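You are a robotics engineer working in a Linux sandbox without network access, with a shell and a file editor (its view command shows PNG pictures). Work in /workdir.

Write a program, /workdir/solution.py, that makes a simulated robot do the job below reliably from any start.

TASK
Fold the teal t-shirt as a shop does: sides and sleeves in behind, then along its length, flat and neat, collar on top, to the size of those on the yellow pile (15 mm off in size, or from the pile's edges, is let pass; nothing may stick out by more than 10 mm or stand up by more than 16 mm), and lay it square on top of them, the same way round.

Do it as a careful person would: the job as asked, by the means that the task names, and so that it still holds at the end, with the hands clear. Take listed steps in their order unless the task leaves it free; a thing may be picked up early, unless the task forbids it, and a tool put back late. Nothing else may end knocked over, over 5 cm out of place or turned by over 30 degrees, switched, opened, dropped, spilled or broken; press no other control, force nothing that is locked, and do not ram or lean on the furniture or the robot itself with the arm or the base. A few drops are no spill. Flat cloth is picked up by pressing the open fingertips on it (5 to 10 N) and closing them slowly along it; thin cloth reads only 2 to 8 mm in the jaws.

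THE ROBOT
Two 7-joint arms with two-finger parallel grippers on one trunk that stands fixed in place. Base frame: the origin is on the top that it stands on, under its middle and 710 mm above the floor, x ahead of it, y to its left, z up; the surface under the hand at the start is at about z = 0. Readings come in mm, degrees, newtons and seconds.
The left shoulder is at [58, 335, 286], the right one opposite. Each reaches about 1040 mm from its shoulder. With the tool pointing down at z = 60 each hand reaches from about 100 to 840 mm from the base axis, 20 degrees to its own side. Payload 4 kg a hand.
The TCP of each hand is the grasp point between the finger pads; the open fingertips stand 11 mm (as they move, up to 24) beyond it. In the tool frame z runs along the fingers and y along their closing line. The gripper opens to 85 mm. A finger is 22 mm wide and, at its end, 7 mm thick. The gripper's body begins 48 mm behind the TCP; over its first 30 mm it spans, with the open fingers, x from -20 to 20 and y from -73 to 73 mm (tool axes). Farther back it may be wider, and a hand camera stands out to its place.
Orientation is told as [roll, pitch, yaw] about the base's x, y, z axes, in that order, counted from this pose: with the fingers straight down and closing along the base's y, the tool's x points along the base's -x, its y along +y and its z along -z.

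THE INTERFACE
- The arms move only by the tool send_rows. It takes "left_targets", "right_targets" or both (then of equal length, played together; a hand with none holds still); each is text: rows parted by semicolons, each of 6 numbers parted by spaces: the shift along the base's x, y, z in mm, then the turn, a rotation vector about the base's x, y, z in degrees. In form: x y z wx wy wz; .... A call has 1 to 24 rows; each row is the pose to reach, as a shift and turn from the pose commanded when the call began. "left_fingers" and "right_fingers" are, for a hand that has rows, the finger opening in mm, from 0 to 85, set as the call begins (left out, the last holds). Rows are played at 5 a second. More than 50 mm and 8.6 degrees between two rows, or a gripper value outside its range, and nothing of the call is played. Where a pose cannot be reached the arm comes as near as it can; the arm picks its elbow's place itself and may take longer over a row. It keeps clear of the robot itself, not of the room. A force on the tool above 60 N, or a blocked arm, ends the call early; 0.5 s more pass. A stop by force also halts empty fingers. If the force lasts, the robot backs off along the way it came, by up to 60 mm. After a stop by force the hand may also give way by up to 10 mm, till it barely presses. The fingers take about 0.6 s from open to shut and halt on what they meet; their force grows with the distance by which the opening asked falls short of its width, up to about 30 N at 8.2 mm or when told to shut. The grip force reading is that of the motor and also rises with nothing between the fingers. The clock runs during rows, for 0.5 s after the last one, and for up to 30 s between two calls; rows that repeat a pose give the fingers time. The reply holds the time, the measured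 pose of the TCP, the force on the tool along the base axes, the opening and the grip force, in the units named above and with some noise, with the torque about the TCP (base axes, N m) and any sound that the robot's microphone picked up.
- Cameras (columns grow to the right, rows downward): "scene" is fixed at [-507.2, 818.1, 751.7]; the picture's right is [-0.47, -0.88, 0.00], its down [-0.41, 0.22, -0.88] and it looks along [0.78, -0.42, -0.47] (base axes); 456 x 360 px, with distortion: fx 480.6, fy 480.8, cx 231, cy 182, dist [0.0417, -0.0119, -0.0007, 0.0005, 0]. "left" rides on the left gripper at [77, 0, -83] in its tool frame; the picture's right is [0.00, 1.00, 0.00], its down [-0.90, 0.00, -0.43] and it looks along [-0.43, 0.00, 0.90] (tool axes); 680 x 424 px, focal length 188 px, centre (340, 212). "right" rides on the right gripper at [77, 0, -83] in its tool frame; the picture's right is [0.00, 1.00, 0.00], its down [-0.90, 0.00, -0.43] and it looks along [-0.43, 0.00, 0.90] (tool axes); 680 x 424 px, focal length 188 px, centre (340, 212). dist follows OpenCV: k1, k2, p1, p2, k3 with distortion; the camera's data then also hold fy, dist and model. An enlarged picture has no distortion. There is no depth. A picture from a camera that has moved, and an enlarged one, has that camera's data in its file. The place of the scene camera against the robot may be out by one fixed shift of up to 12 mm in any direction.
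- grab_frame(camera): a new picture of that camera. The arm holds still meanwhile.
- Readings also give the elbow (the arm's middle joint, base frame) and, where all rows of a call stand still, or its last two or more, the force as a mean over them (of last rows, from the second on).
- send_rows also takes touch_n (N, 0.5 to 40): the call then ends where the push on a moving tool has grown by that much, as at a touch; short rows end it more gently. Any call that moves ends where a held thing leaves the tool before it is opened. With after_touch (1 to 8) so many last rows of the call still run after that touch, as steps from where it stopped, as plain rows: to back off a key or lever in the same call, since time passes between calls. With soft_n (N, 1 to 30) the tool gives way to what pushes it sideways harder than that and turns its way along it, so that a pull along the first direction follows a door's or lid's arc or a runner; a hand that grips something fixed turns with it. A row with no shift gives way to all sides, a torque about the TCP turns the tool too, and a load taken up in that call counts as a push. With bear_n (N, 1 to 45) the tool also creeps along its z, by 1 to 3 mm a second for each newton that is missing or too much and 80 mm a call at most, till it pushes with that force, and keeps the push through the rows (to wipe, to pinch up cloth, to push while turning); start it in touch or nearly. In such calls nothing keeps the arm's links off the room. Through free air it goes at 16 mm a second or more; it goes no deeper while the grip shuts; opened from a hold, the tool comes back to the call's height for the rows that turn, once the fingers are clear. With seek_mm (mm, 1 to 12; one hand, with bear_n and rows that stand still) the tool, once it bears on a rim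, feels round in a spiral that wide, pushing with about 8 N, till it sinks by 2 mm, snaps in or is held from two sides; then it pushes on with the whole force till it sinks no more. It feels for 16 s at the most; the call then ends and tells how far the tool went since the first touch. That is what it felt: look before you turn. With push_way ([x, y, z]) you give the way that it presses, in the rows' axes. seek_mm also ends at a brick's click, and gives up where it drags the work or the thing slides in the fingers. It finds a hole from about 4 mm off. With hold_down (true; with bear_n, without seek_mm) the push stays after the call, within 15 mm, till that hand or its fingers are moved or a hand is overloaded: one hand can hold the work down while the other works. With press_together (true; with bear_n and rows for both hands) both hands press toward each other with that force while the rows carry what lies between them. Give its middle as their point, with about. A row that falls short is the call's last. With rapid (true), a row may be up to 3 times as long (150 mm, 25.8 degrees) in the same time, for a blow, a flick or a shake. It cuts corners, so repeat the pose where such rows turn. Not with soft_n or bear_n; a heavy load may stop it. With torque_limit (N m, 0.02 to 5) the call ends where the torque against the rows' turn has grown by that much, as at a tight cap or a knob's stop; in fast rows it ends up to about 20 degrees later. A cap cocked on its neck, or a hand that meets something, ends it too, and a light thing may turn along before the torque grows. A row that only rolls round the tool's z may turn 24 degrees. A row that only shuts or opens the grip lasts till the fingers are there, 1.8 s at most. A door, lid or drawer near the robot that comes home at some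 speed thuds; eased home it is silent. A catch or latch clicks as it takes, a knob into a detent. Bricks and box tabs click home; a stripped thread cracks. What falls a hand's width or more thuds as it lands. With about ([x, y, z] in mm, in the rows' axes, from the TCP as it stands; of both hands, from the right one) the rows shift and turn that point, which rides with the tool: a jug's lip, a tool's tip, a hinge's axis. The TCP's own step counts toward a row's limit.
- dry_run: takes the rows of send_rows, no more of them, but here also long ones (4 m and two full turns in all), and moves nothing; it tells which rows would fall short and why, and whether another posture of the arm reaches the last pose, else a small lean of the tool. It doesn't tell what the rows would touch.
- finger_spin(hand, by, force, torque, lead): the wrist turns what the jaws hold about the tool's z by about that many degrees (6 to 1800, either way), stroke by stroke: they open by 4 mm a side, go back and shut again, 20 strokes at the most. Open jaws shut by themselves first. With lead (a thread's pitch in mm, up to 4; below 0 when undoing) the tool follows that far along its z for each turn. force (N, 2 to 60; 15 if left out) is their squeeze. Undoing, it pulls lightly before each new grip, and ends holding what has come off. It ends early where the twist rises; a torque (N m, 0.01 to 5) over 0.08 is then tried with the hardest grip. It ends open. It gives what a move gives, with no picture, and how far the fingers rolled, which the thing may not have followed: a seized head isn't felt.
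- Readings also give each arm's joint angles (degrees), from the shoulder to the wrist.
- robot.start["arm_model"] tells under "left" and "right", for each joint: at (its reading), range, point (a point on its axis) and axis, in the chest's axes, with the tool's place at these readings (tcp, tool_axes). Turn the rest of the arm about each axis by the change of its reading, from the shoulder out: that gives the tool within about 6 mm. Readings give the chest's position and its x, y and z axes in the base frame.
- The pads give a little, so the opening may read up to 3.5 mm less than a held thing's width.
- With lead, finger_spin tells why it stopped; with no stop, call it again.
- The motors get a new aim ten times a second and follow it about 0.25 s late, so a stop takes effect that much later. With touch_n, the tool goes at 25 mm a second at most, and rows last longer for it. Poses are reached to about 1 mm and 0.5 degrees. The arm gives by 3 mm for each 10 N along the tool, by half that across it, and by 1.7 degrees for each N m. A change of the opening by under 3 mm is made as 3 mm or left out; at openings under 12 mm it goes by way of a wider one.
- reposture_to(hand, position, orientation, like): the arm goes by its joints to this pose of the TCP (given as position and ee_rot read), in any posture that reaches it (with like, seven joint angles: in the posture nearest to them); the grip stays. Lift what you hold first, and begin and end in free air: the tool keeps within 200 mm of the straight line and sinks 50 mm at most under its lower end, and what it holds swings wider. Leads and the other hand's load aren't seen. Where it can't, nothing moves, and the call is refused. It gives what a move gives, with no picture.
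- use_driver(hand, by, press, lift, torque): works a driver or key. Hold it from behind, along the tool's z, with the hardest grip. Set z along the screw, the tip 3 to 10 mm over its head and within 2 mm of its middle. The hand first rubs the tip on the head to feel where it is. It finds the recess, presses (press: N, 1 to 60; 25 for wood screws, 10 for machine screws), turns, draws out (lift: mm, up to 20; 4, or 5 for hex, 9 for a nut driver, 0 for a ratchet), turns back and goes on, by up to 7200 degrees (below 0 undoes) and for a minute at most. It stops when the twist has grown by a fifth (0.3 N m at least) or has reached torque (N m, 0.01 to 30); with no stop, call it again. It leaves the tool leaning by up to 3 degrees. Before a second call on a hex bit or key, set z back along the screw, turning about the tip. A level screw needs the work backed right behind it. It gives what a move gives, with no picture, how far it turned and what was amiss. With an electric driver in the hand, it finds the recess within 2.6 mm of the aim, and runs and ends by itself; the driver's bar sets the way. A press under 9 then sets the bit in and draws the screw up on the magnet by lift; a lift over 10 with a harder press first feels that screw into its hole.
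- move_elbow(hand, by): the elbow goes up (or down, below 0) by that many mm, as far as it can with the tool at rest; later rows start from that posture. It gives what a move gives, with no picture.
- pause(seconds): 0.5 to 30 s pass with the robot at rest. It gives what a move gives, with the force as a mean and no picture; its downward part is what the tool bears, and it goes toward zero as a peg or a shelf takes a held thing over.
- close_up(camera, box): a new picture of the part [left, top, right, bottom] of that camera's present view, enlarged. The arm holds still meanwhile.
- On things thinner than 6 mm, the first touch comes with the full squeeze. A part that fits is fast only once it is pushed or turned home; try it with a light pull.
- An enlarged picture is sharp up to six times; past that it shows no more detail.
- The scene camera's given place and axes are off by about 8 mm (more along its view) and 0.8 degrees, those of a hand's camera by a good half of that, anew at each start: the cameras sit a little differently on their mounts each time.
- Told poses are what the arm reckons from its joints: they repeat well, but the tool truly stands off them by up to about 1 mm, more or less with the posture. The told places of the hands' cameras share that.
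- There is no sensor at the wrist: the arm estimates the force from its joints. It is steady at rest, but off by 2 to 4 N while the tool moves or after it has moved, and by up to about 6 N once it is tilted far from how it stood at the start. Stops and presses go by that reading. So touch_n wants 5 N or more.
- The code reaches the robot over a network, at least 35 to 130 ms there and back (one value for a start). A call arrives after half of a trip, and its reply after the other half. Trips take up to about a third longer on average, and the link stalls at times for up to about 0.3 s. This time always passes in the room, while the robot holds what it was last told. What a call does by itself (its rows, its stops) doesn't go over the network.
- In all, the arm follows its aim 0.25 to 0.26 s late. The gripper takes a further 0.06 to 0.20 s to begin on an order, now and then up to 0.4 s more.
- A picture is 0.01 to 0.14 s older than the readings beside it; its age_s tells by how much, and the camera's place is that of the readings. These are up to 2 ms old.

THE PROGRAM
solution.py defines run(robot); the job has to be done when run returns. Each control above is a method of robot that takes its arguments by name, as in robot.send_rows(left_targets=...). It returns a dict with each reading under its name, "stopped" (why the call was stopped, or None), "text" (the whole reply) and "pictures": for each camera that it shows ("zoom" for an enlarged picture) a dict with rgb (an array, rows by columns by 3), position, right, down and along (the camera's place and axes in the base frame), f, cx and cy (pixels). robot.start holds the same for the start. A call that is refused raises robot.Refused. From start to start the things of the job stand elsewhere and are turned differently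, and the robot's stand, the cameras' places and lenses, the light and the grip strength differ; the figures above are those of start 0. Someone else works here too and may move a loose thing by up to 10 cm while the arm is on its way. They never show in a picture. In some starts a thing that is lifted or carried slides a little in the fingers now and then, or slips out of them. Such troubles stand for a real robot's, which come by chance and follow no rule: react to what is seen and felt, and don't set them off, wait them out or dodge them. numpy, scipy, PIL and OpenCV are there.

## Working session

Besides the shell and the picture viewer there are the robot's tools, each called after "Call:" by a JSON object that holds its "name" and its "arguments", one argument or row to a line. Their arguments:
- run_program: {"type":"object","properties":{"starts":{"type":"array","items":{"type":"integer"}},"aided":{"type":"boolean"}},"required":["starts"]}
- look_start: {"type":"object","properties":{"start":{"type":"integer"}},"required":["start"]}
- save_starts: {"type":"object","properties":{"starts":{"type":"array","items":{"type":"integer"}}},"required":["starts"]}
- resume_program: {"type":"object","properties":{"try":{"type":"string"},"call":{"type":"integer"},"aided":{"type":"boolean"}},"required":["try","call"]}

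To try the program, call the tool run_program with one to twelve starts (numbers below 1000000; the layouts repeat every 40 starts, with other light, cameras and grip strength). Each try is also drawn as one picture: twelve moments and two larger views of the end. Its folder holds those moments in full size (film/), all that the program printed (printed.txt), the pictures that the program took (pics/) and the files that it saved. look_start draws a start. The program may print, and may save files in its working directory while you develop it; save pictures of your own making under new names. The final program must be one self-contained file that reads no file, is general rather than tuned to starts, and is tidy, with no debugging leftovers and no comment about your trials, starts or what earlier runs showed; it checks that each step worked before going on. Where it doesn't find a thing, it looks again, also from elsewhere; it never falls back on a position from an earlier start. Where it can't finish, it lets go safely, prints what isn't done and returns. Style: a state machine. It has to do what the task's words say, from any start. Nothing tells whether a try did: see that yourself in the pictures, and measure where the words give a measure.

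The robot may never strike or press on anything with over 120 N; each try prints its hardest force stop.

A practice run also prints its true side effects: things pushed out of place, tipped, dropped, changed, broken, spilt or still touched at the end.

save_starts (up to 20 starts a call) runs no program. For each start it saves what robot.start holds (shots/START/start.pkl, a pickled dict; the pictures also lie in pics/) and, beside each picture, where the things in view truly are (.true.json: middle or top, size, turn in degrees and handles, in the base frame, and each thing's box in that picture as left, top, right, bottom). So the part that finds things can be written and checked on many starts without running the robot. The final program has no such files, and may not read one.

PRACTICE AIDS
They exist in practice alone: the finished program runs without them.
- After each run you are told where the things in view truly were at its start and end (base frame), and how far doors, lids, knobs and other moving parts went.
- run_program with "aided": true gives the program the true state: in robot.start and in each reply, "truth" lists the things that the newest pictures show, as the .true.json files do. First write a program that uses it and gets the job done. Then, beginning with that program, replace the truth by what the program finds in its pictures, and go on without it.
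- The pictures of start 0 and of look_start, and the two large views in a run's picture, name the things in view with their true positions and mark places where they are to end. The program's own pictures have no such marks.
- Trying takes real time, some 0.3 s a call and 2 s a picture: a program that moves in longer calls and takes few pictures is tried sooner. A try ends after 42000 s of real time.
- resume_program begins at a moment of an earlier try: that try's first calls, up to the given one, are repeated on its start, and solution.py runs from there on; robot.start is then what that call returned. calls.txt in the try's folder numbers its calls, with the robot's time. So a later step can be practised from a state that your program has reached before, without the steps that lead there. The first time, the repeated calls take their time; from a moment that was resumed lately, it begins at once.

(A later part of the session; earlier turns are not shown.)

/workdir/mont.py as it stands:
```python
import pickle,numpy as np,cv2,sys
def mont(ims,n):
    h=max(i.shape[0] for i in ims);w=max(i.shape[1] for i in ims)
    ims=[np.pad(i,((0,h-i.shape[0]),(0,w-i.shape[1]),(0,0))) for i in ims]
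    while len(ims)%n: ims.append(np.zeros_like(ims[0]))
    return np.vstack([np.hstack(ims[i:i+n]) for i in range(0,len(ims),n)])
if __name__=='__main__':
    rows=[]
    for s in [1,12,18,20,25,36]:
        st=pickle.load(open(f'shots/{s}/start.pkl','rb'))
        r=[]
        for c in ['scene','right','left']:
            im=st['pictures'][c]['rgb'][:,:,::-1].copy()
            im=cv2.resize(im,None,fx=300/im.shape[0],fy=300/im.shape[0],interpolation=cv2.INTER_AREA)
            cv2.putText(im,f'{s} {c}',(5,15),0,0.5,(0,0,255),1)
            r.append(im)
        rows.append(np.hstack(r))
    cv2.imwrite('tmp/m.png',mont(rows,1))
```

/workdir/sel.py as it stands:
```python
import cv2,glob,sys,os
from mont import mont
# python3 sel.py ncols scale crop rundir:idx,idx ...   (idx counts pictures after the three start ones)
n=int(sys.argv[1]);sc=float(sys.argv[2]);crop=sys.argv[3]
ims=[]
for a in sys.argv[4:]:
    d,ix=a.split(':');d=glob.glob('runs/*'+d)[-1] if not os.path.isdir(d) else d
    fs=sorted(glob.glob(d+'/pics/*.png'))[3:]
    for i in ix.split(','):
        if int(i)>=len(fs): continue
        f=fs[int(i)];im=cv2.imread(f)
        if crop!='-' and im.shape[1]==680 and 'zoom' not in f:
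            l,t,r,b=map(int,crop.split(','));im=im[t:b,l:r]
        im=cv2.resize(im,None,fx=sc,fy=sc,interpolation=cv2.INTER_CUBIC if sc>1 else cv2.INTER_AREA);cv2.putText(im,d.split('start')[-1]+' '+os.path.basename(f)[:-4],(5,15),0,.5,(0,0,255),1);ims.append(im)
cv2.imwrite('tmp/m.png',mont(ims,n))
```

View /workdir/tmp/m.png

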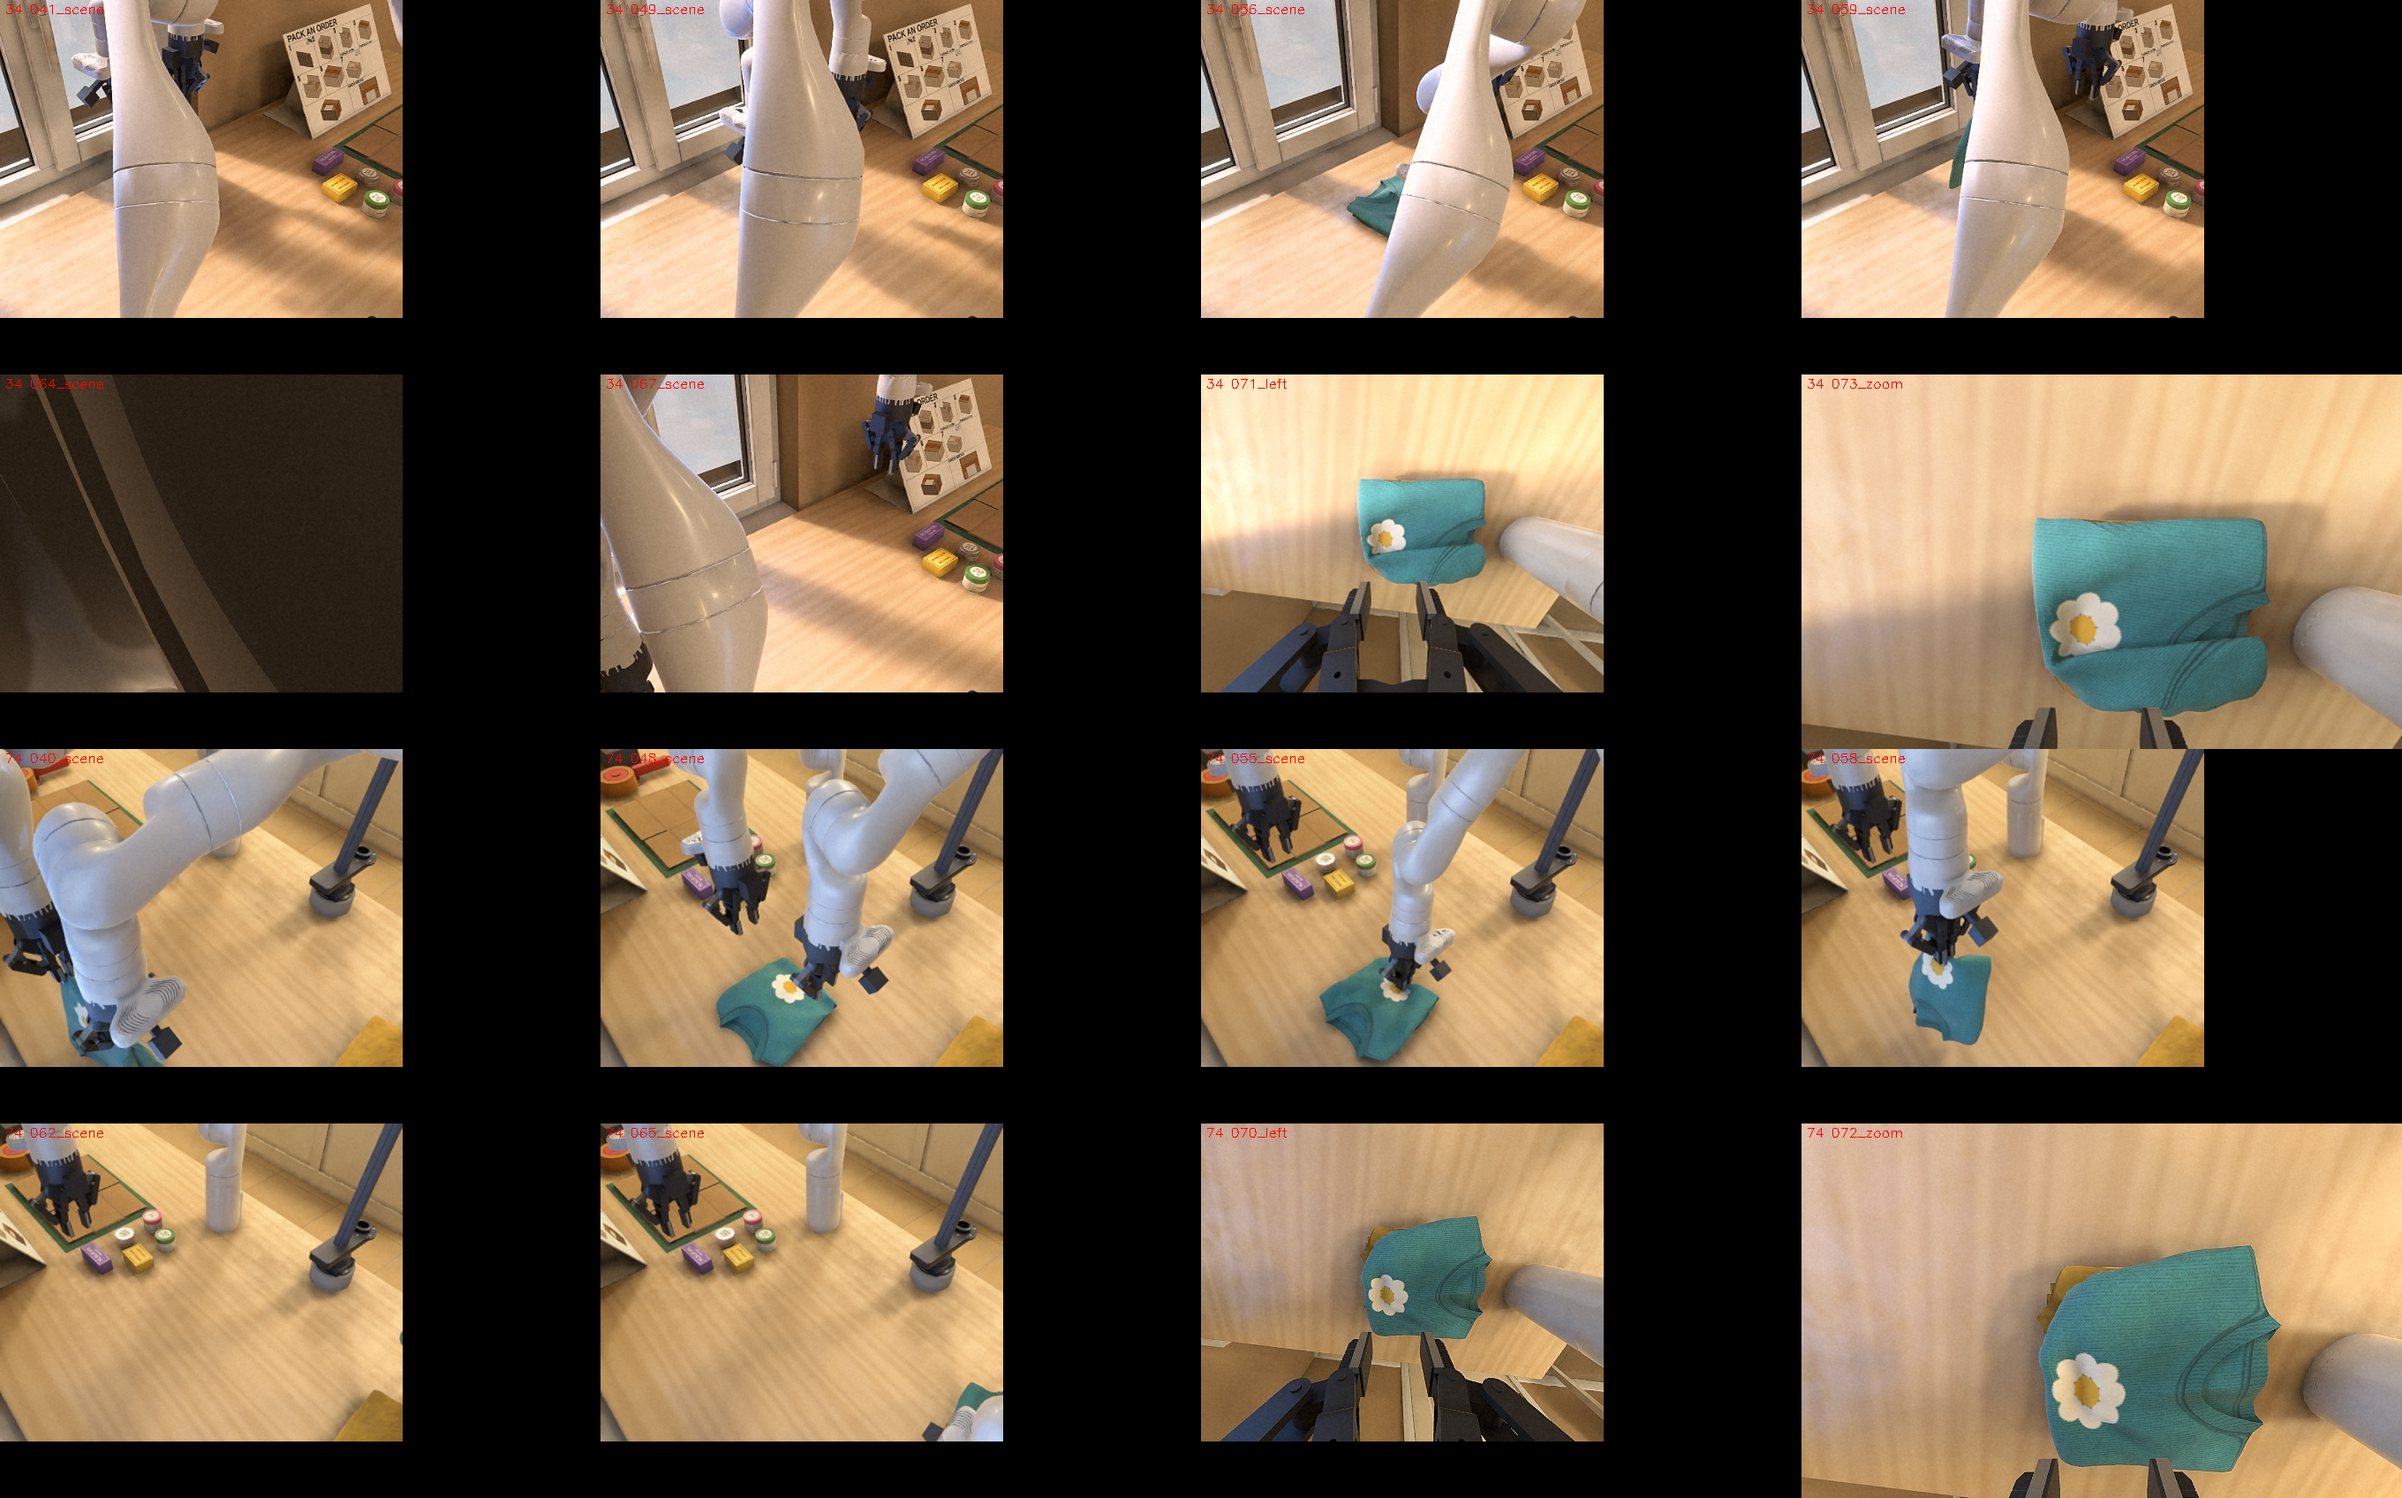

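```bash
cd /workdir && cat ov.py && python3 ov.py | cut -c1-220; python3 - <<'E'
import pickle
s=pickle.load(open('shots/0/start.pkl','rb'))
print(s['arm_model']['left']['range'])
print(s.keys())
E
tail -40 runs/008_start74/printed.txt | grep -v "^     left\|^     right" | cut -c1-300 | tail -20; ls runs/008_start74/film
```

```text
import pickle,json,numpy as np,cv2
for s in range(40):
    st=pickle.load(open(f'shots/{s}/start.pkl','rb'))
    T={}
    for c in ['scene','left','right']:
        for t in json.load(open(f'shots/{s}/pics/000_{c}.true.json'))['things']:
            T[(t['name'],tuple(t['centre']))]=t
    sh=[t for t in T.values() if t['name'].startswith('teal')]
    ye=[t for t in T.values() if t['name'].startswith('folded')]
    oth=[t for t in T.values() if t not in sh and t not in ye]
    print(s,'L',st['left_position'],'R',st['right_position'])
    for t in sh:
        c=np.array(t['own_corners']);n=np.array(t['neck'])
        h=(c[0]+c[1])/2
        d=n-h
        print('   shirt',t['centre'],'hemw %.0f'%np.linalg.norm(c[0]-c[1]),'span %.0f'%np.linalg.norm(c[2]-c[3]),'len %.0f'%np.linalg.norm(d),'ang %.0f'%np.degrees(np.arctan2(d[1],d[0])),'top',t['top_z'],t['lies_open'])
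    for t in ye: print('   yel',t['centre'],t['size'],t['yaw'],t['foot_top_z'])
    print('   oth',[(t['name'].split()[0],t['centre'][:2]) for t in oth])
0 L [418.9, 625.0, 321.4] R [450.6, 90.7, 259.8]
   shirt [417.0, 241.0, 2.0] hemw 302 span 460 len 385 ang 10 top 9.0 1.0
   yel [234.0, 628.0, 30.0] [180.0, 199.0, 20.0] -100.0 [20.0, 41.0]
   yel [227.0, 633.0, 10.0] [180.0, 199.0, 20.0] -102.0 [-2.0, 22.0]
   oth [('yellow', [330.0, -93.0]), ('purple', [410.0, -160.0]), ('green', [240.0, -100.0]), ('silver', [310.0, -185.0]), ('pink', [220.0, -185.0])]
1 L [477.7, 259.0, 301.3] R [450.8, -93.6, 256.4]
   shirt [319.0, -3.0, 2.0] hemw 301 span 460 len 386 ang -2 top 9.0 1.0
   yel [266.0, 372.0, 30.0] [180.0, 199.0, 20.0] -114.0 [20.0, 41.0]
   yel [258.0, 378.0, 10.0] [180.0, 199.0, 20.0] -116.0 [-2.0, 22.0]
   oth [('window', [799.0, 106.0]), ('yellow', [330.0, -343.0]), ('purple', [410.0, -410.0]), ('green', [240.0, -350.0]), ('silver', [310.0, -435.0])]
2 L [478.3, 518.3, 288.9] R [372.1, 56.7, 286.5]
   shirt [380.0, 240.0, 2.0] hemw 301 span 461 len 385 ang 4 top 8.0 1.0
   yel [192.0, 534.0, 30.0] [180.0, 199.0, 20.0] -88.0 [20.0, 41.0]
   yel [186.0, 539.0, 10.0] [180.0, 199.0, 20.0] -91.0 [-2.0, 22.0]
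   oth [('yellow', [330.0, -143.0]), ('green', [240.0, -150.0]), ('purple', [410.0, -210.0]), ('silver', [310.0, -235.0]), ('pink', [220.0, -235.0])]
3 L [387.9, 516.3, 309.2] R [375.6, 14.2, 322.6]
   shirt [380.0, 290.0, 2.0] hemw 301 span 460 len 385 ang 4 top 8.0 1.0
   yel [232.0, 642.0, 30.0] [180.0, 199.0, 20.0] -87.0 [20.0, 41.0]
   yel [226.0, 646.0, 10.0] [180.0, 199.0, 20.0] -90.0 [-2.0, 22.0]
   oth [('yellow', [330.0, -93.0]), ('green', [240.0, -100.0]), ('purple', [410.0, -160.0]), ('silver', [310.0, -185.0]), ('pink', [220.0, -185.0])]
4 L [506.1, 547.6, 271.4] R [376.1, 9.0, 241.0]
   shirt [380.0, 262.0, 2.0] hemw 301 span 461 len 385 ang 3 top 9.0 1.0
   yel [226.0, 637.0, 30.0] [180.0, 199.0, 20.0] -106.0 [20.0, 41.0]
   yel [218.0, 643.0, 10.0] [180.0, 199.0, 20.0] -109.0 [-2.0, 22.0]
   oth [('yellow', [330.0, -93.0]), ('green', [240.0, -100.0]), ('purple', [410.0, -160.0]), ('silver', [310.0, -185.0]), ('pink', [220.0, -185.0]), ('brown', [395.0, -340.0]), ('brown', [310.0, -340.0]), ('brown', [225.
5 L [425.5, 429.3, 266.4] R [374.8, -32.5, 294.6]
   shirt [391.0, 97.0, 2.0] hemw 301 span 460 len 386 ang 9 top 9.0 1.0
   yel [237.0, 488.0, 30.0] [180.0, 199.0, 20.0] -103.0 [20.0, 41.0]
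   yel [229.0, 493.0, 10.0] [180.0, 199.0, 20.0] -105.0 [-2.0, 22.0]
   oth [('yellow', [330.0, -243.0]), ('green', [240.0, -250.0]), ('purple', [410.0, -310.0]), ('silver', [310.0, -335.0]), ('pink', [220.0, -335.0])]
6 L [401.5, 482.1, 306.4] R [374.6, 34.7, 338.4]
   shirt [373.0, 279.0, 2.0] hemw 300 span 461 len 385 ang 5 top 9.0 1.0
   yel [179.0, 667.0, 30.0] [180.0, 199.0, 20.0] -69.0 [20.0, 41.0]
   yel [171.0, 673.0, 10.0] [180.0, 199.0, 20.0] -72.0 [-2.0, 22.0]
   oth [('yellow', [280.0, -43.0]), ('purple', [360.0, -110.0]), ('green', [190.0, -50.0]), ('silver', [260.0, -135.0]), ('pink', [170.0, -135.0])]
7 L [478.7, 559.3, 252.6] R [376.9, 1.2, 334.2]
   shirt [380.0, 340.0, 2.0] hemw 301 span 461 len 385 ang 4 top 8.0 1.0
   yel [266.0, 667.0, 30.0] [180.0, 199.0, 20.0] -88.0 [20.0, 41.0]
   yel [260.0, 671.0, 10.0] [180.0, 199.0, 20.0] -90.0 [-2.0, 22.0]
   oth [('yellow', [330.0, -43.0]), ('purple', [410.0, -110.0]), ('green', [240.0, -50.0]), ('silver', [310.0, -135.0]), ('window', [799.0, 406.0]), ('pink', [220.0, -135.0]), ('brown', [395.0, -290.0]), ('brown', [310.0
8 L [439.7, 133.2, 299.1] R [422.4, -181.9, 325.3]
   shirt [330.0, -10.0, 2.0] hemw 301 span 461 len 385 ang 4 top 8.0 1.0
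   yel [262.0, 332.0, 30.0] [180.0, 199.0, 20.0] -77.0 [20.0, 41.0]
   yel [255.0, 339.0, 10.0] [180.0, 199.0, 20.0] -79.0 [-2.0, 22.0]
   oth [('window', [749.0, 56.0]), ('yellow', [280.0, -393.0]), ('purple', [360.0, -460.0]), ('green', [190.0, -400.0])]
9 L [404.4, 363.8, 342.4] R [375.0, 23.7, 278.0]
   shirt [326.0, 94.0, 2.0] hemw 301 span 460 len 385 ang 10 top 9.0 1.0
   yel [261.0, 485.0, 30.0] [180.0, 199.0, 20.0] -100.0 [20.0, 41.0]
   yel [254.0, 491.0, 10.0] [180.0, 199.0, 20.0] -103.0 [-2.0, 22.0]
   oth [('window', [749.0, 206.0]), ('yellow', [280.0, -243.0]), ('green', [190.0, -250.0]), ('purple', [360.0, -310.0])]
10 L [468.2, 276.3, 312.5] R [431.1, -161.3, 313.1]
   shirt [384.0, -20.0, 2.0] hemw 301 span 461 len 385 ang -0 top 9.0 1.0
   yel [273.0, 399.0, 30.0] [180.0, 199.0, 20.0] -85.0 [20.0, 41.0]
   yel [267.0, 405.0, 10.0] [180.0, 199.0, 20.0] -88.0 [-2.0, 22.0]
   oth [('yellow', [330.0, -343.0]), ('window', [799.0, 106.0]), ('purple', [410.0, -410.0]), ('green', [240.0, -350.0]), ('silver', [310.0, -435.0])]
11 L [443.3, 123.2, 341.4] R [470.8, -271.7, 272.7]
   shirt [319.0, -58.0, 2.0] hemw 301 span 460 len 385 ang 1 top 9.0 1.0
   yel [361.0, 340.0, 30.0] [180.0, 199.0, 20.0] -78.0 [20.0, 41.0]
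   yel [354.0, 347.0, 10.0] [180.0, 199.0, 20.0] -80.0 [-2.0, 22.0]
   oth [('purple', [360.0, -460.0]), ('yellow', [280.0, -393.0]), ('silver', [260.0, -485.0]), ('green', [190.0, -400.0]), ('pink', [170.0, -485.0])]
12 L [451.0, 87.3, 305.7] R [426.0, -388.9, 266.2]
   shirt [240.0, -80.0, 2.0] hemw 301 span 460 len 384 ang -86 top 8.0 1.0
   yel [515.0, 86.0, 30.0] [180.0, 199.0, 20.0] -165.0 [20.0, 41.0]
   yel [522.0, 93.0, 10.0] [180.0, 199.0, 20.0] -167.0 [-2.0, 22.0]
   oth []
13 L [507.2, 526.3, 290.2] R [374.4, 34.4, 261.2]
   shirt [334.0, 141.0, 2.0] hemw 301 span 461 len 386 ang 3 top 9.0 1.0
   yel [166.0, 530.0, 30.0] [180.0, 199.0, 20.0] -89.0 [20.0, 41.0]
   yel [161.0, 534.0, 10.0] [180.0, 199.0, 20.0] -92.0 [-2.0, 22.0]
   oth [('yellow', [280.0, -193.0]), ('purple', [360.0, -260.0]), ('green', [190.0, -200.0]), ('silver', [260.0, -285.0]), ('pink', [170.0, -285.0])]
14 L [422.4, 475.8, 279.7] R [376.8, -3.5, 294.7]
   shirt [380.0, 190.0, 2.0] hemw 301 span 461 len 385 ang 4 top 8.0 1.0
   yel [248.0, 512.0, 30.0] [180.0, 199.0, 20.0] -89.0 [20.0, 41.0]
   yel [242.0, 516.0, 10.0] [180.0, 199.0, 20.0] -91.0 [-2.0, 22.0]
   oth [('yellow', [330.0, -193.0]), ('green', [240.0, -200.0]), ('purple', [410.0, -260.0]), ('silver', [310.0, -285.0]), ('pink', [220.0, -285.0])]
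15 L [426.3, 534.3, 327.8] R [451.3, 85.7, 269.3]
   shirt [354.0, 191.0, 2.0] hemw 301 span 460 len 384 ang 11 top 9.0 1.0
   yel [251.0, 563.0, 30.0] [180.0, 199.0, 20.0] -60.0 [20.0, 41.0]
   yel [242.0, 563.0, 10.0] [180.0, 199.0, 20.0] -62.0 [-2.0, 22.0]
   oth [('yellow', [330.0, -143.0]), ('purple', [410.0, -210.0]), ('green', [240.0, -150.0]), ('silver', [310.0, -235.0])]
16 L [493.2, 568.2, 242.9] R [376.3, 1.7, 337.4]
   shirt [343.0, 239.0, 2.0] hemw 301 span 460 len 386 ang 1 top 9.0 1.0
   yel [206.0, 634.0, 30.0] [180.0, 199.0, 20.0] -95.0 [20.0, 41.0]
   yel [200.0, 639.0, 10.0] [180.0, 199.0, 20.0] -97.0 [-2.0, 22.0]
   oth [('yellow', [330.0, -93.0]), ('green', [240.0, -100.0]), ('purple', [410.0, -160.0]), ('silver', [310.0, -185.0]), ('pink', [220.0, -185.0])]
17 L [415.7, 626.8, 284.7] R [376.1, 18.7, 260.9]
   shirt [363.0, 263.0, 2.0] hemw 301 span 460 len 386 ang 4 top 9.0 1.0
   yel [281.0, 648.0, 30.0] [180.0, 199.0, 20.0] -84.0 [20.0, 41.0]
   yel [275.0, 654.0, 10.0] [180.0, 199.0, 20.0] -87.0 [-2.0, 22.0]
   oth [('yellow', [330.0, -93.0]), ('green', [240.0, -100.0]), ('purple', [410.0, -160.0]), ('silver', [310.0, -185.0]), ('pink', [220.0, -185.0]), ('brown', [395.0, -340.0]), ('brown', [310.0, -340.0])]
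18 L [478.4, 257.5, 248.5] R [371.3, -61.1, 302.4]
   shirt [513.0, 66.0, 2.0] hemw 301 span 460 len 385 ang 85 top 9.0 1.0
   yel [187.0, -63.0, 30.0] [180.0, 199.0, 20.0] 20.0 [20.0, 41.0]
   yel [181.0, -71.0, 10.0] [180.0, 199.0, 20.0] 17.0 [-2.0, 22.0]
   oth []
19 L [460.2, 288.7, 309.0] R [446.0, -111.0, 291.5]
   shirt [497.0, 87.0, 2.0] hemw 301 span 460 len 385 ang 97 top 9.0 1.0
   yel [203.0, -124.0, 30.0] [180.0, 199.0, 20.0] 15.0 [20.0, 41.0]
   yel [196.0, -132.0, 10.0] [180.0, 199.0, 20.0] 12.0 [-2.0, 22.0]
   oth [('window', [394.0, 499.0])]
20 L [479.8, 255.4, 270.8] R [435.4, -147.9, 255.1]
   shirt [262.0, -28.0, 2.0] hemw 301 span 460 len 385 ang 54 top 9.0 1.0
   oth [('window', [489.0, 357.0]), ('yellow', [476.0, -292.0]), ('purple', [580.0, -283.0]), ('green', [417.0, -361.0]), ('silver', [527.0, -371.0]), ('pink', [463.0, -435.0]), ('window', [647.0, 304.0]), ('brown', [696
21 L [425.2, 175.1, 259.5] R [431.2, -160.3, 330.5]
   shirt [283.0, -58.0, 2.0] hemw 301 span 460 len 385 ang -2 top 9.0 1.0
   yel [281.0, 351.0, 30.0] [180.0, 199.0, 20.0] -79.0 [20.0, 41.0]
   yel [274.0, 358.0, 10.0] [180.0, 199.0, 20.0] -82.0 [-2.0, 22.0]
   oth [('yellow', [280.0, -393.0]), ('purple', [360.0, -460.0])]
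22 L [443.9, 463.1, 311.6] R [372.6, 52.7, 279.8]
   shirt [400.0, 190.0, 2.0] hemw 302 span 461 len 385 ang 9 top 9.0 1.0
   yel [194.0, 557.0, 30.0] [180.0, 199.0, 20.0] -116.0 [20.0, 41.0]
   yel [186.0, 563.0, 10.0] [180.0, 199.0, 20.0] -119.0 [-2.0, 22.0]
   oth [('yellow', [330.0, -143.0]), ('green', [240.0, -150.0]), ('purple', [410.0, -210.0]), ('silver', [310.0, -235.0]), ('pink', [220.0, -235.0])]
23 L [429.8, 162.5, 301.3] R [429.0, -166.1, 278.6]
   shirt [289.0, 7.0, 2.0] hemw 301 span 460 len 385 ang 52 top 9.0 1.0
   oth [('window', [489.0, 357.0]), ('yellow', [476.0, -292.0]), ('green', [417.0, -361.0]), ('purple', [580.0, -283.0]), ('silver', [527.0, -371.0]), ('pink', [463.0, -435.0])]
24 L [473.7, 498.8, 276.9] R [375.2, 34.1, 339.5]
   shirt [380.0, 290.0, 2.0] hemw 301 span 461 len 385 ang 4 top 8.0 1.0
   yel [420.0, 664.0, 30.0] [180.0, 199.0, 20.0] -92.0 [20.0, 41.0]
   yel [414.0, 669.0, 10.0] [180.0, 199.0, 20.0] -95.0 [-2.0, 22.0]
   oth [('yellow', [330.0, -93.0]), ('green', [240.0, -100.0]), ('purple', [410.0, -160.0]), ('silver', [310.0, -185.0]), ('pink', [220.0, -185.0])]
25 L [435.6, 325.3, 291.5] R [515.9, -171.2, 233.2]
   shirt [516.0, 64.0, 2.0] hemw 301 span 460 len 385 ang 92 top 9.0 1.0
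   yel [184.0, -56.0, 30.0] [180.0, 199.0, 20.0] 11.0 [20.0, 41.0]
   yel [177.0, -63.0, 10.0] [180.0, 199.0, 20.0] 8.0 [-2.0, 22.0]
   oth [('window', [394.0, 499.0]), ('green', [850.0, -60.0]), ('yellow', [843.0, 30.0])]
26 L [471.3, 538.7, 278.2] R [375.1, 30.3, 264.4]
   shirt [350.0, 248.0, 2.0] hemw 300 span 461 len 385 ang 5 top 9.0 1.0
   yel [154.0, 593.0, 30.0] [180.0, 199.0, 20.0] -104.0 [20.0, 41.0]
   yel [146.0, 599.0, 10.0] [180.0, 199.0, 20.0] -107.0 [-2.0, 22.0]
   oth [('yellow', [330.0, -93.0]), ('green', [240.0, -100.0]), ('purple', [410.0, -160.0]), ('silver', [310.0, -185.0]), ('pink', [220.0, -185.0]), ('window', [799.0, 356.0]), ('brown', [395.0, -340.0])]
27 L [515.2, 509.8, 282.1] R [375.9, 13.8, 308.0]
   shirt [395.0, 132.0, 2.0] hemw 301 span 460 len 385 ang -2 top 9.0 1.0
   yel [291.0, 528.0, 30.0] [180.0, 199.0, 20.0] -97.0 [20.0, 41.0]
   yel [285.0, 533.0, 10.0] [180.0, 199.0, 20.0] -99.0 [-2.0, 22.0]
   oth [('yellow', [330.0, -193.0]), ('green', [240.0, -200.0]), ('purple', [410.0, -260.0]), ('silver', [310.0, -285.0]), ('pink', [220.0, -285.0])]
28 L [459.6, 290.0, 285.6] R [438.7, -138.4, 296.3]
   shirt [523.0, 62.0, 2.0] hemw 301 span 460 len 385 ang 96 top 9.0 1.0
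   yel [198.0, -56.0, 30.0] [180.0, 199.0, 20.0] -7.0 [20.0, 41.0]
   yel [193.0, -63.0, 10.0] [180.0, 199.0, 20.0] -10.0 [-2.0, 22.0]
   oth []
29 L [482.1, 252.0, 268.7] R [435.7, -147.2, 317.3]
   shirt [499.0, 86.0, 2.0] hemw 301 span 461 len 385 ang 100 top 9.0 1.0
   yel [180.0, -74.0, 30.0] [180.0, 199.0, 20.0] -20.0 [20.0, 41.0]
   yel [174.0, -82.0, 10.0] [180.0, 199.0, 20.0] -23.0 [-2.0, 22.0]
   oth []
30 L [446.3, 612.5, 308.0] R [374.1, 37.3, 259.9]
   shirt [373.0, 204.0, 2.0] hemw 301 span 460 len 385 ang 6 top 9.0 1.0
   yel [288.0, 599.0, 30.0] [180.0, 199.0, 20.0] -99.0 [20.0, 41.0]
   yel [281.0, 605.0, 10.0] [180.0, 199.0, 20.0] -102.0 [-2.0, 22.0]
   oth [('yellow', [280.0, -143.0]), ('purple', [360.0, -210.0]), ('green', [190.0, -150.0]), ('silver', [260.0, -235.0]), ('pink', [170.0, -235.0]), ('window', [749.0, 306.0])]
31 L [429.6, 618.0, 289.6] R [374.8, 34.8, 315.2]
   shirt [338.0, 252.0, 2.0] hemw 301 span 460 len 385 ang 1 top 9.0 1.0
   yel [166.0, 595.0, 30.0] [180.0, 199.0, 20.0] -61.0 [20.0, 41.0]
   yel [157.0, 596.0, 10.0] [180.0, 199.0, 20.0] -64.0 [-2.0, 22.0]
   oth [('yellow', [330.0, -93.0]), ('green', [240.0, -100.0]), ('purple', [410.0, -160.0]), ('silver', [310.0, -185.0]), ('pink', [220.0, -185.0])]
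32 L [448.1, 307.8, 301.7] R [433.9, -153.0, 255.8]
   shirt [512.0, 59.0, 2.0] hemw 301 span 461 len 386 ang 90 top 9.0 1.0
   yel [197.0, -102.0, 30.0] [180.0, 199.0, 20.0] -12.0 [20.0, 41.0]
   yel [191.0, -109.0, 10.0] [180.0, 199.0, 20.0] -14.0 [-2.0, 22.0]
   oth [('window', [394.0, 499.0])]
33 L [415.5, 478.8, 305.4] R [376.2, 12.7, 286.2]
   shirt [408.0, 294.0, 2.0] hemw 301 span 460 len 385 ang 0 top 9.0 1.0
   yel [175.0, 650.0, 30.0] [180.0, 199.0, 20.0] -67.0 [20.0, 41.0]
   yel [167.0, 656.0, 10.0] [180.0, 199.0, 20.0] -69.0 [-2.0, 22.0]
   oth [('yellow', [330.0, -43.0]), ('purple', [410.0, -110.0]), ('green', [240.0, -50.0]), ('silver', [310.0, -135.0]), ('pink', [220.0, -135.0]), ('brown', [395.0, -290.0]), ('brown', [310.0, -290.0]), ('brown', [225.0
34 L [476.7, 260.3, 278.1] R [433.3, -154.7, 318.7]
   shirt [425.0, -8.0, 2.0] hemw 301 span 460 len 385 ang 8 top 9.0 1.0
   yel [274.0, 348.0, 30.0] [180.0, 199.0, 20.0] -81.0 [20.0, 41.0]
   yel [268.0, 354.0, 10.0] [180.0, 199.0, 20.0] -84.0 [-2.0, 22.0]
   oth [('window', [799.0, 106.0]), ('yellow', [330.0, -343.0]), ('purple', [410.0, -410.0]), ('green', [240.0, -350.0]), ('silver', [310.0, -435.0])]
35 L [456.4, 477.8, 336.3] R [375.5, 18.1, 293.7]
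   shirt [352.0, 197.0, 2.0] hemw 301 span 460 len 385 ang 4 top 9.0 1.0
   yel [227.0, 554.0, 30.0] [180.0, 199.0, 20.0] -118.0 [20.0, 41.0]
   yel [218.0, 562.0, 10.0] [180.0, 199.0, 20.0] -121.0 [-2.0, 22.0]
   oth [('yellow', [330.0, -143.0]), ('green', [240.0, -150.0]), ('purple', [410.0, -210.0]), ('silver', [310.0, -235.0]), ('pink', [220.0, -235.0])]
36 L [458.8, 534.3, 238.1] R [374.8, 29.3, 288.0]
   shirt [331.0, 178.0, 2.0] hemw 301 span 461 len 385 ang -8 top 9.0 1.0
   yel [128.0, 516.0, 30.0] [180.0, 199.0, 20.0] -82.0 [20.0, 41.0]
   yel [121.0, 523.0, 10.0] [180.0, 199.0, 20.0] -85.0 [-2.0, 22.0]
   oth [('yellow', [280.0, -143.0]), ('purple', [360.0, -210.0]), ('green', [190.0, -150.0]), ('silver', [260.0, -235.0]), ('pink', [170.0, -235.0])]
37 L [541.3, 48.7, 286.7] R [410.4, -356.3, 326.2]
   shirt [240.0, -80.0, 2.0] hemw 301 span 460 len 384 ang -86 top 8.0 1.0
   yel [573.0, 120.0, 30.0] [180.0, 199.0, 20.0] -157.0 [20.0, 41.0]
   yel [579.0, 129.0, 10.0] [180.0, 199.0, 20.0] -159.0 [-2.0, 22.0]
   oth [('window', [307.0, -498.0])]
38 L [444.1, 574.6, 310.6] R [371.5, 60.0, 340.8]
   shirt [360.0, 199.0, 2.0] hemw 301 span 461 len 385 ang 9 top 9.0 1.0
   yel [168.0, 534.0, 30.0] [180.0, 199.0, 20.0] -114.0 [20.0, 41.0]
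   yel [160.0, 540.0, 10.0] [180.0, 199.0, 20.0] -116.0 [-2.0, 22.0]
   oth [('yellow', [330.0, -143.0]), ('green', [240.0, -150.0]), ('purple', [410.0, -210.0]), ('silver', [310.0, -235.0])]
39 L [463.4, 535.8, 236.4] R [375.2, 33.0, 244.7]
   shirt [395.0, 282.0, 2.0] hemw 300 span 460 len 385 ang 11 top 9.0 1.0
   yel [253.0, 681.0, 30.0] [180.0, 199.0, 20.0] -100.0 [20.0, 41.0]
   yel [246.0, 687.0, 10.0] [180.0, 199.0, 20.0] -102.0 [-2.0, 22.0]
   oth [('yellow', [330.0, -43.0]), ('purple', [410.0, -110.0]), ('green', [240.0, -50.0]), ('silver', [310.0, -135.0]), ('pink', [220.0, -135.0]), ('brown', [395.0, -290.0]), ('brown', [310.0, -290.0]), ('brown', [225.0
[[-175.0, 175.0], [-126.0, 126.0], [-175.0, 175.0], [2.0, 145.0], [-175.0, 175.0], [-117.0, 117.0], [-175.0, 175.0]]
dict_keys(['stopped', 'text', 'time', 'left_position', 'left_ee_rot', 'left_ft_force', 'left_moment', 'left_opening', 'left_grasp_force', 'left_joint angles', 'left_elbow', 'right_position', 'right_ee_rot', 'right_ft_force', 'right_moment', 'right_opening', 'right_grasp_force', 'right_joint angles', 'right_elbow', 'chest position', 'chest axes', 'pictures', 'arm_model'])
   T {'centre': [425.0, -11.0, 8.0], 'corners': [[256.0, -113.0, 13.0], [594.0, -66.0, 11.0], [568.0, 90.0, 9.0], [236.0, 55.0, 16.0]], 'top_z': 26.0, 'own_corners': [[236.0, 10.0, 2.0], [245.0, -51.0, 2.0], [488.0, -60.0, 15.0], [505.0, -32.0, 9.0]], 'neck': [588.0, 7.0, 2.0]}
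up t=66.2 real 1484 stop None
   T {'centre': [613.0, 8.0, 118.0], 'corners': [[555.0, -52.0, 43.0], [655.0, -69.0, 33.0], [638.0, 98.0, 37.0], [560.0, 83.0, 23.0]], 'top_z': 215.0, 'own_corners': [[589.0, 71.0, 10.0], [603.0, -38.0, 19.0], [642.0, -48.0, 114.0], [624.0, -8.0, 82.0]], 'neck': [636.0, 13.0, 23.0]}
down t=69.6 real 1603 stop None
   T {'centre': [453.0, -8.0, 17.0], 'corners': [[391.0, -92.0, 4.0], [547.0, -91.0, 10.0], [527.0, 95.0, 15.0], [373.0, 73.0, 7.0]], 'top_z': 40.0, 'own_corners': [[527.0, 59.0, 10.0], [515.0, -57.0, 16.0], [469.0, -70.0, 31.0], [502.0, -17.0, 25.0]], 'neck': [547.0, 2.0, 2.0]}
off t=73.5 real 1717 stop None
   T {'centre': [458.0, -8.0, 18.0], 'corners': [[388.0, -93.0, 12.0], [552.0, -92.0, 5.0], [535.0, 94.0, 14.0], [376.0, 72.0, 16.0]], 'top_z': 41.0, 'own_corners': [[534.0, 58.0, 9.0], [520.0, -57.0, 13.0], [475.0, -69.0, 33.0], [508.0, -18.0, 25.0]], 'neck': [553.0, 1.0, 2.0]}
packet 154.81019347477059 326.0625101253178 1.1563727592759285
bear t=78.4 real 1778 stop None
shut t=84.0 real 1939 stop None
   T {'centre': [452.0, -8.0, 16.0], 'corners': [[375.0, -84.0, 16.0], [544.0, -88.0, 29.0], [526.0, 92.0, 22.0], [360.0, 60.0, 13.0]], 'top_z': 43.0, 'own_corners': [[529.0, 58.0, 10.0], [514.0, -57.0, 18.0], [465.0, -65.0, 36.0], [501.0, -16.0, 24.0]], 'neck': [546.0, 1.0, 2.0]}
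up t=86.8 real 1997 stop None
   T {'centre': [524.0, -2.0, 154.0], 'corners': [[481.0, -55.0, 224.0], [558.0, -86.0, 83.0], [538.0, 76.0, 71.0], [463.0, 42.0, 218.0]], 'top_z': 243.0, 'own_corners': [[525.0, 30.0, 46.0], [526.0, 0.0, 69.0], [535.0, -60.0, 155.0], [551.0, -16.0, 118.0]], 'neck': [581.0, -6.0, 70.0]}
over t=92.5 real 2109 stop None
   T {'centre': [143.0, 325.0, 167.0], 'corners': [[118.0, 233.0, 102.0], [189.0, 276.0, 227.0], [179.0, 388.0, 239.0], [102.0, 380.0, 84.0]], 'top_z': 260.0, 'own_corners': [[167.0, 292.0, 53.0], [141.0, 324.0, 79.0], [127.0, 381.0, 156.0], [122.0, 334.0, 127.0]], 'neck': [104.0, 299.0, 84.0]}
down t=96.2 real 2187 stop None
   T {'centre': [278.0, 352.0, 57.0], 'corners': [[181.0, 286.0, 41.0], [347.0, 287.0, 47.0], [341.0, 437.0, 50.0], [187.0, 419.0, 74.0]], 'top_z': 87.0, 'own_corners': [[181.0, 286.0, 41.0], [186.0, 344.0, 57.0], [260.0, 412.0, 65.0], [230.0, 351.0, 66.0]], 'neck': [190.0, 333.0, 80.0]}
end t=101.6 real 2264 stop None
   T {'centre': [276.0, 351.0, 57.0], 'corners': [[226.0, 239.0, 58.0], [347.0, 286.0, 47.0], [340.0, 438.0, 50.0], [182.0, 424.0, 55.0]], 'top_z': 80.0, 'own_corners': [[181.0, 286.0, 40.0], [185.0, 346.0, 57.0], [257.0, 417.0, 62.0], [228.0, 351.0, 65.0]], 'neck': [187.0, 331.0, 73.0]}
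   truth {'name': 'teal t-shirt', 'centre': [276.0, 351.0, 57.0], 'corners': [[226.0, 239.0, 58.0], [347.0, 286.0, 47.0], [340.0, 438.0, 50.0], [182.0, 424.0, 55.0]], 'top_z': 80.0, 'own_corners': [[181.0, 286.0, 40.0], [185.0, 346.0, 57.0], [257.0, 417.0, 62.0], [228.0, 351.0, 65.0]], 'lies_open': 
00_0s.png
01_20s.png
02_36s.png
03_42s.png
04_53s.png
05_67s.png
06_74s.png
07_84s.png
08_93s.png
09_93s.png
10_102s.png
11_102s.png
```

View /workdir/runs/008_start74/film.png

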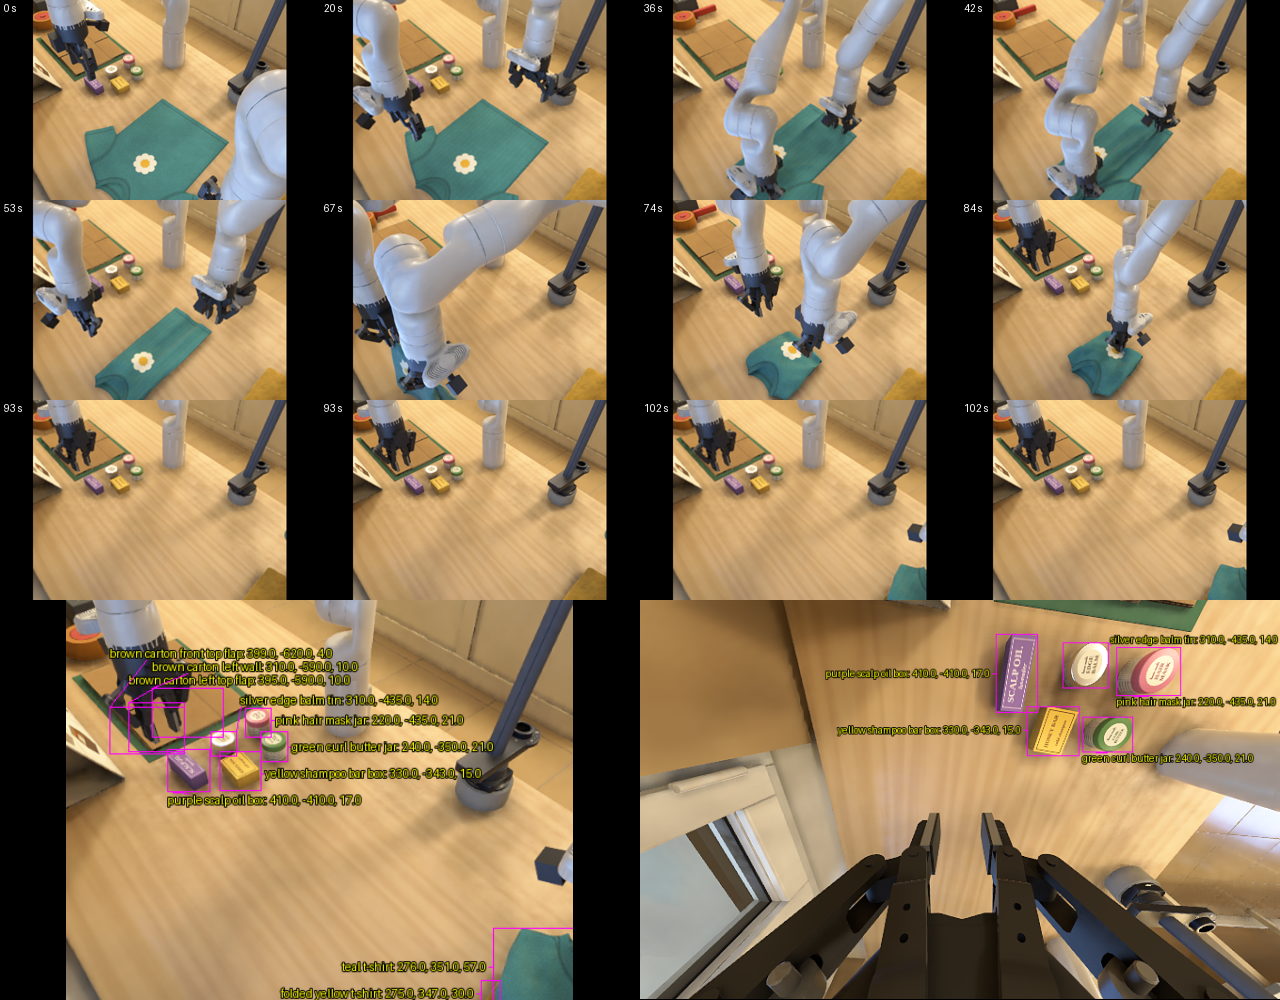

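```bash
cd /workdir && python3 sel.py 2 2.2 160,20,560,280 008_start74:4,5,6,7,15,16
```

```text
(no output)
```

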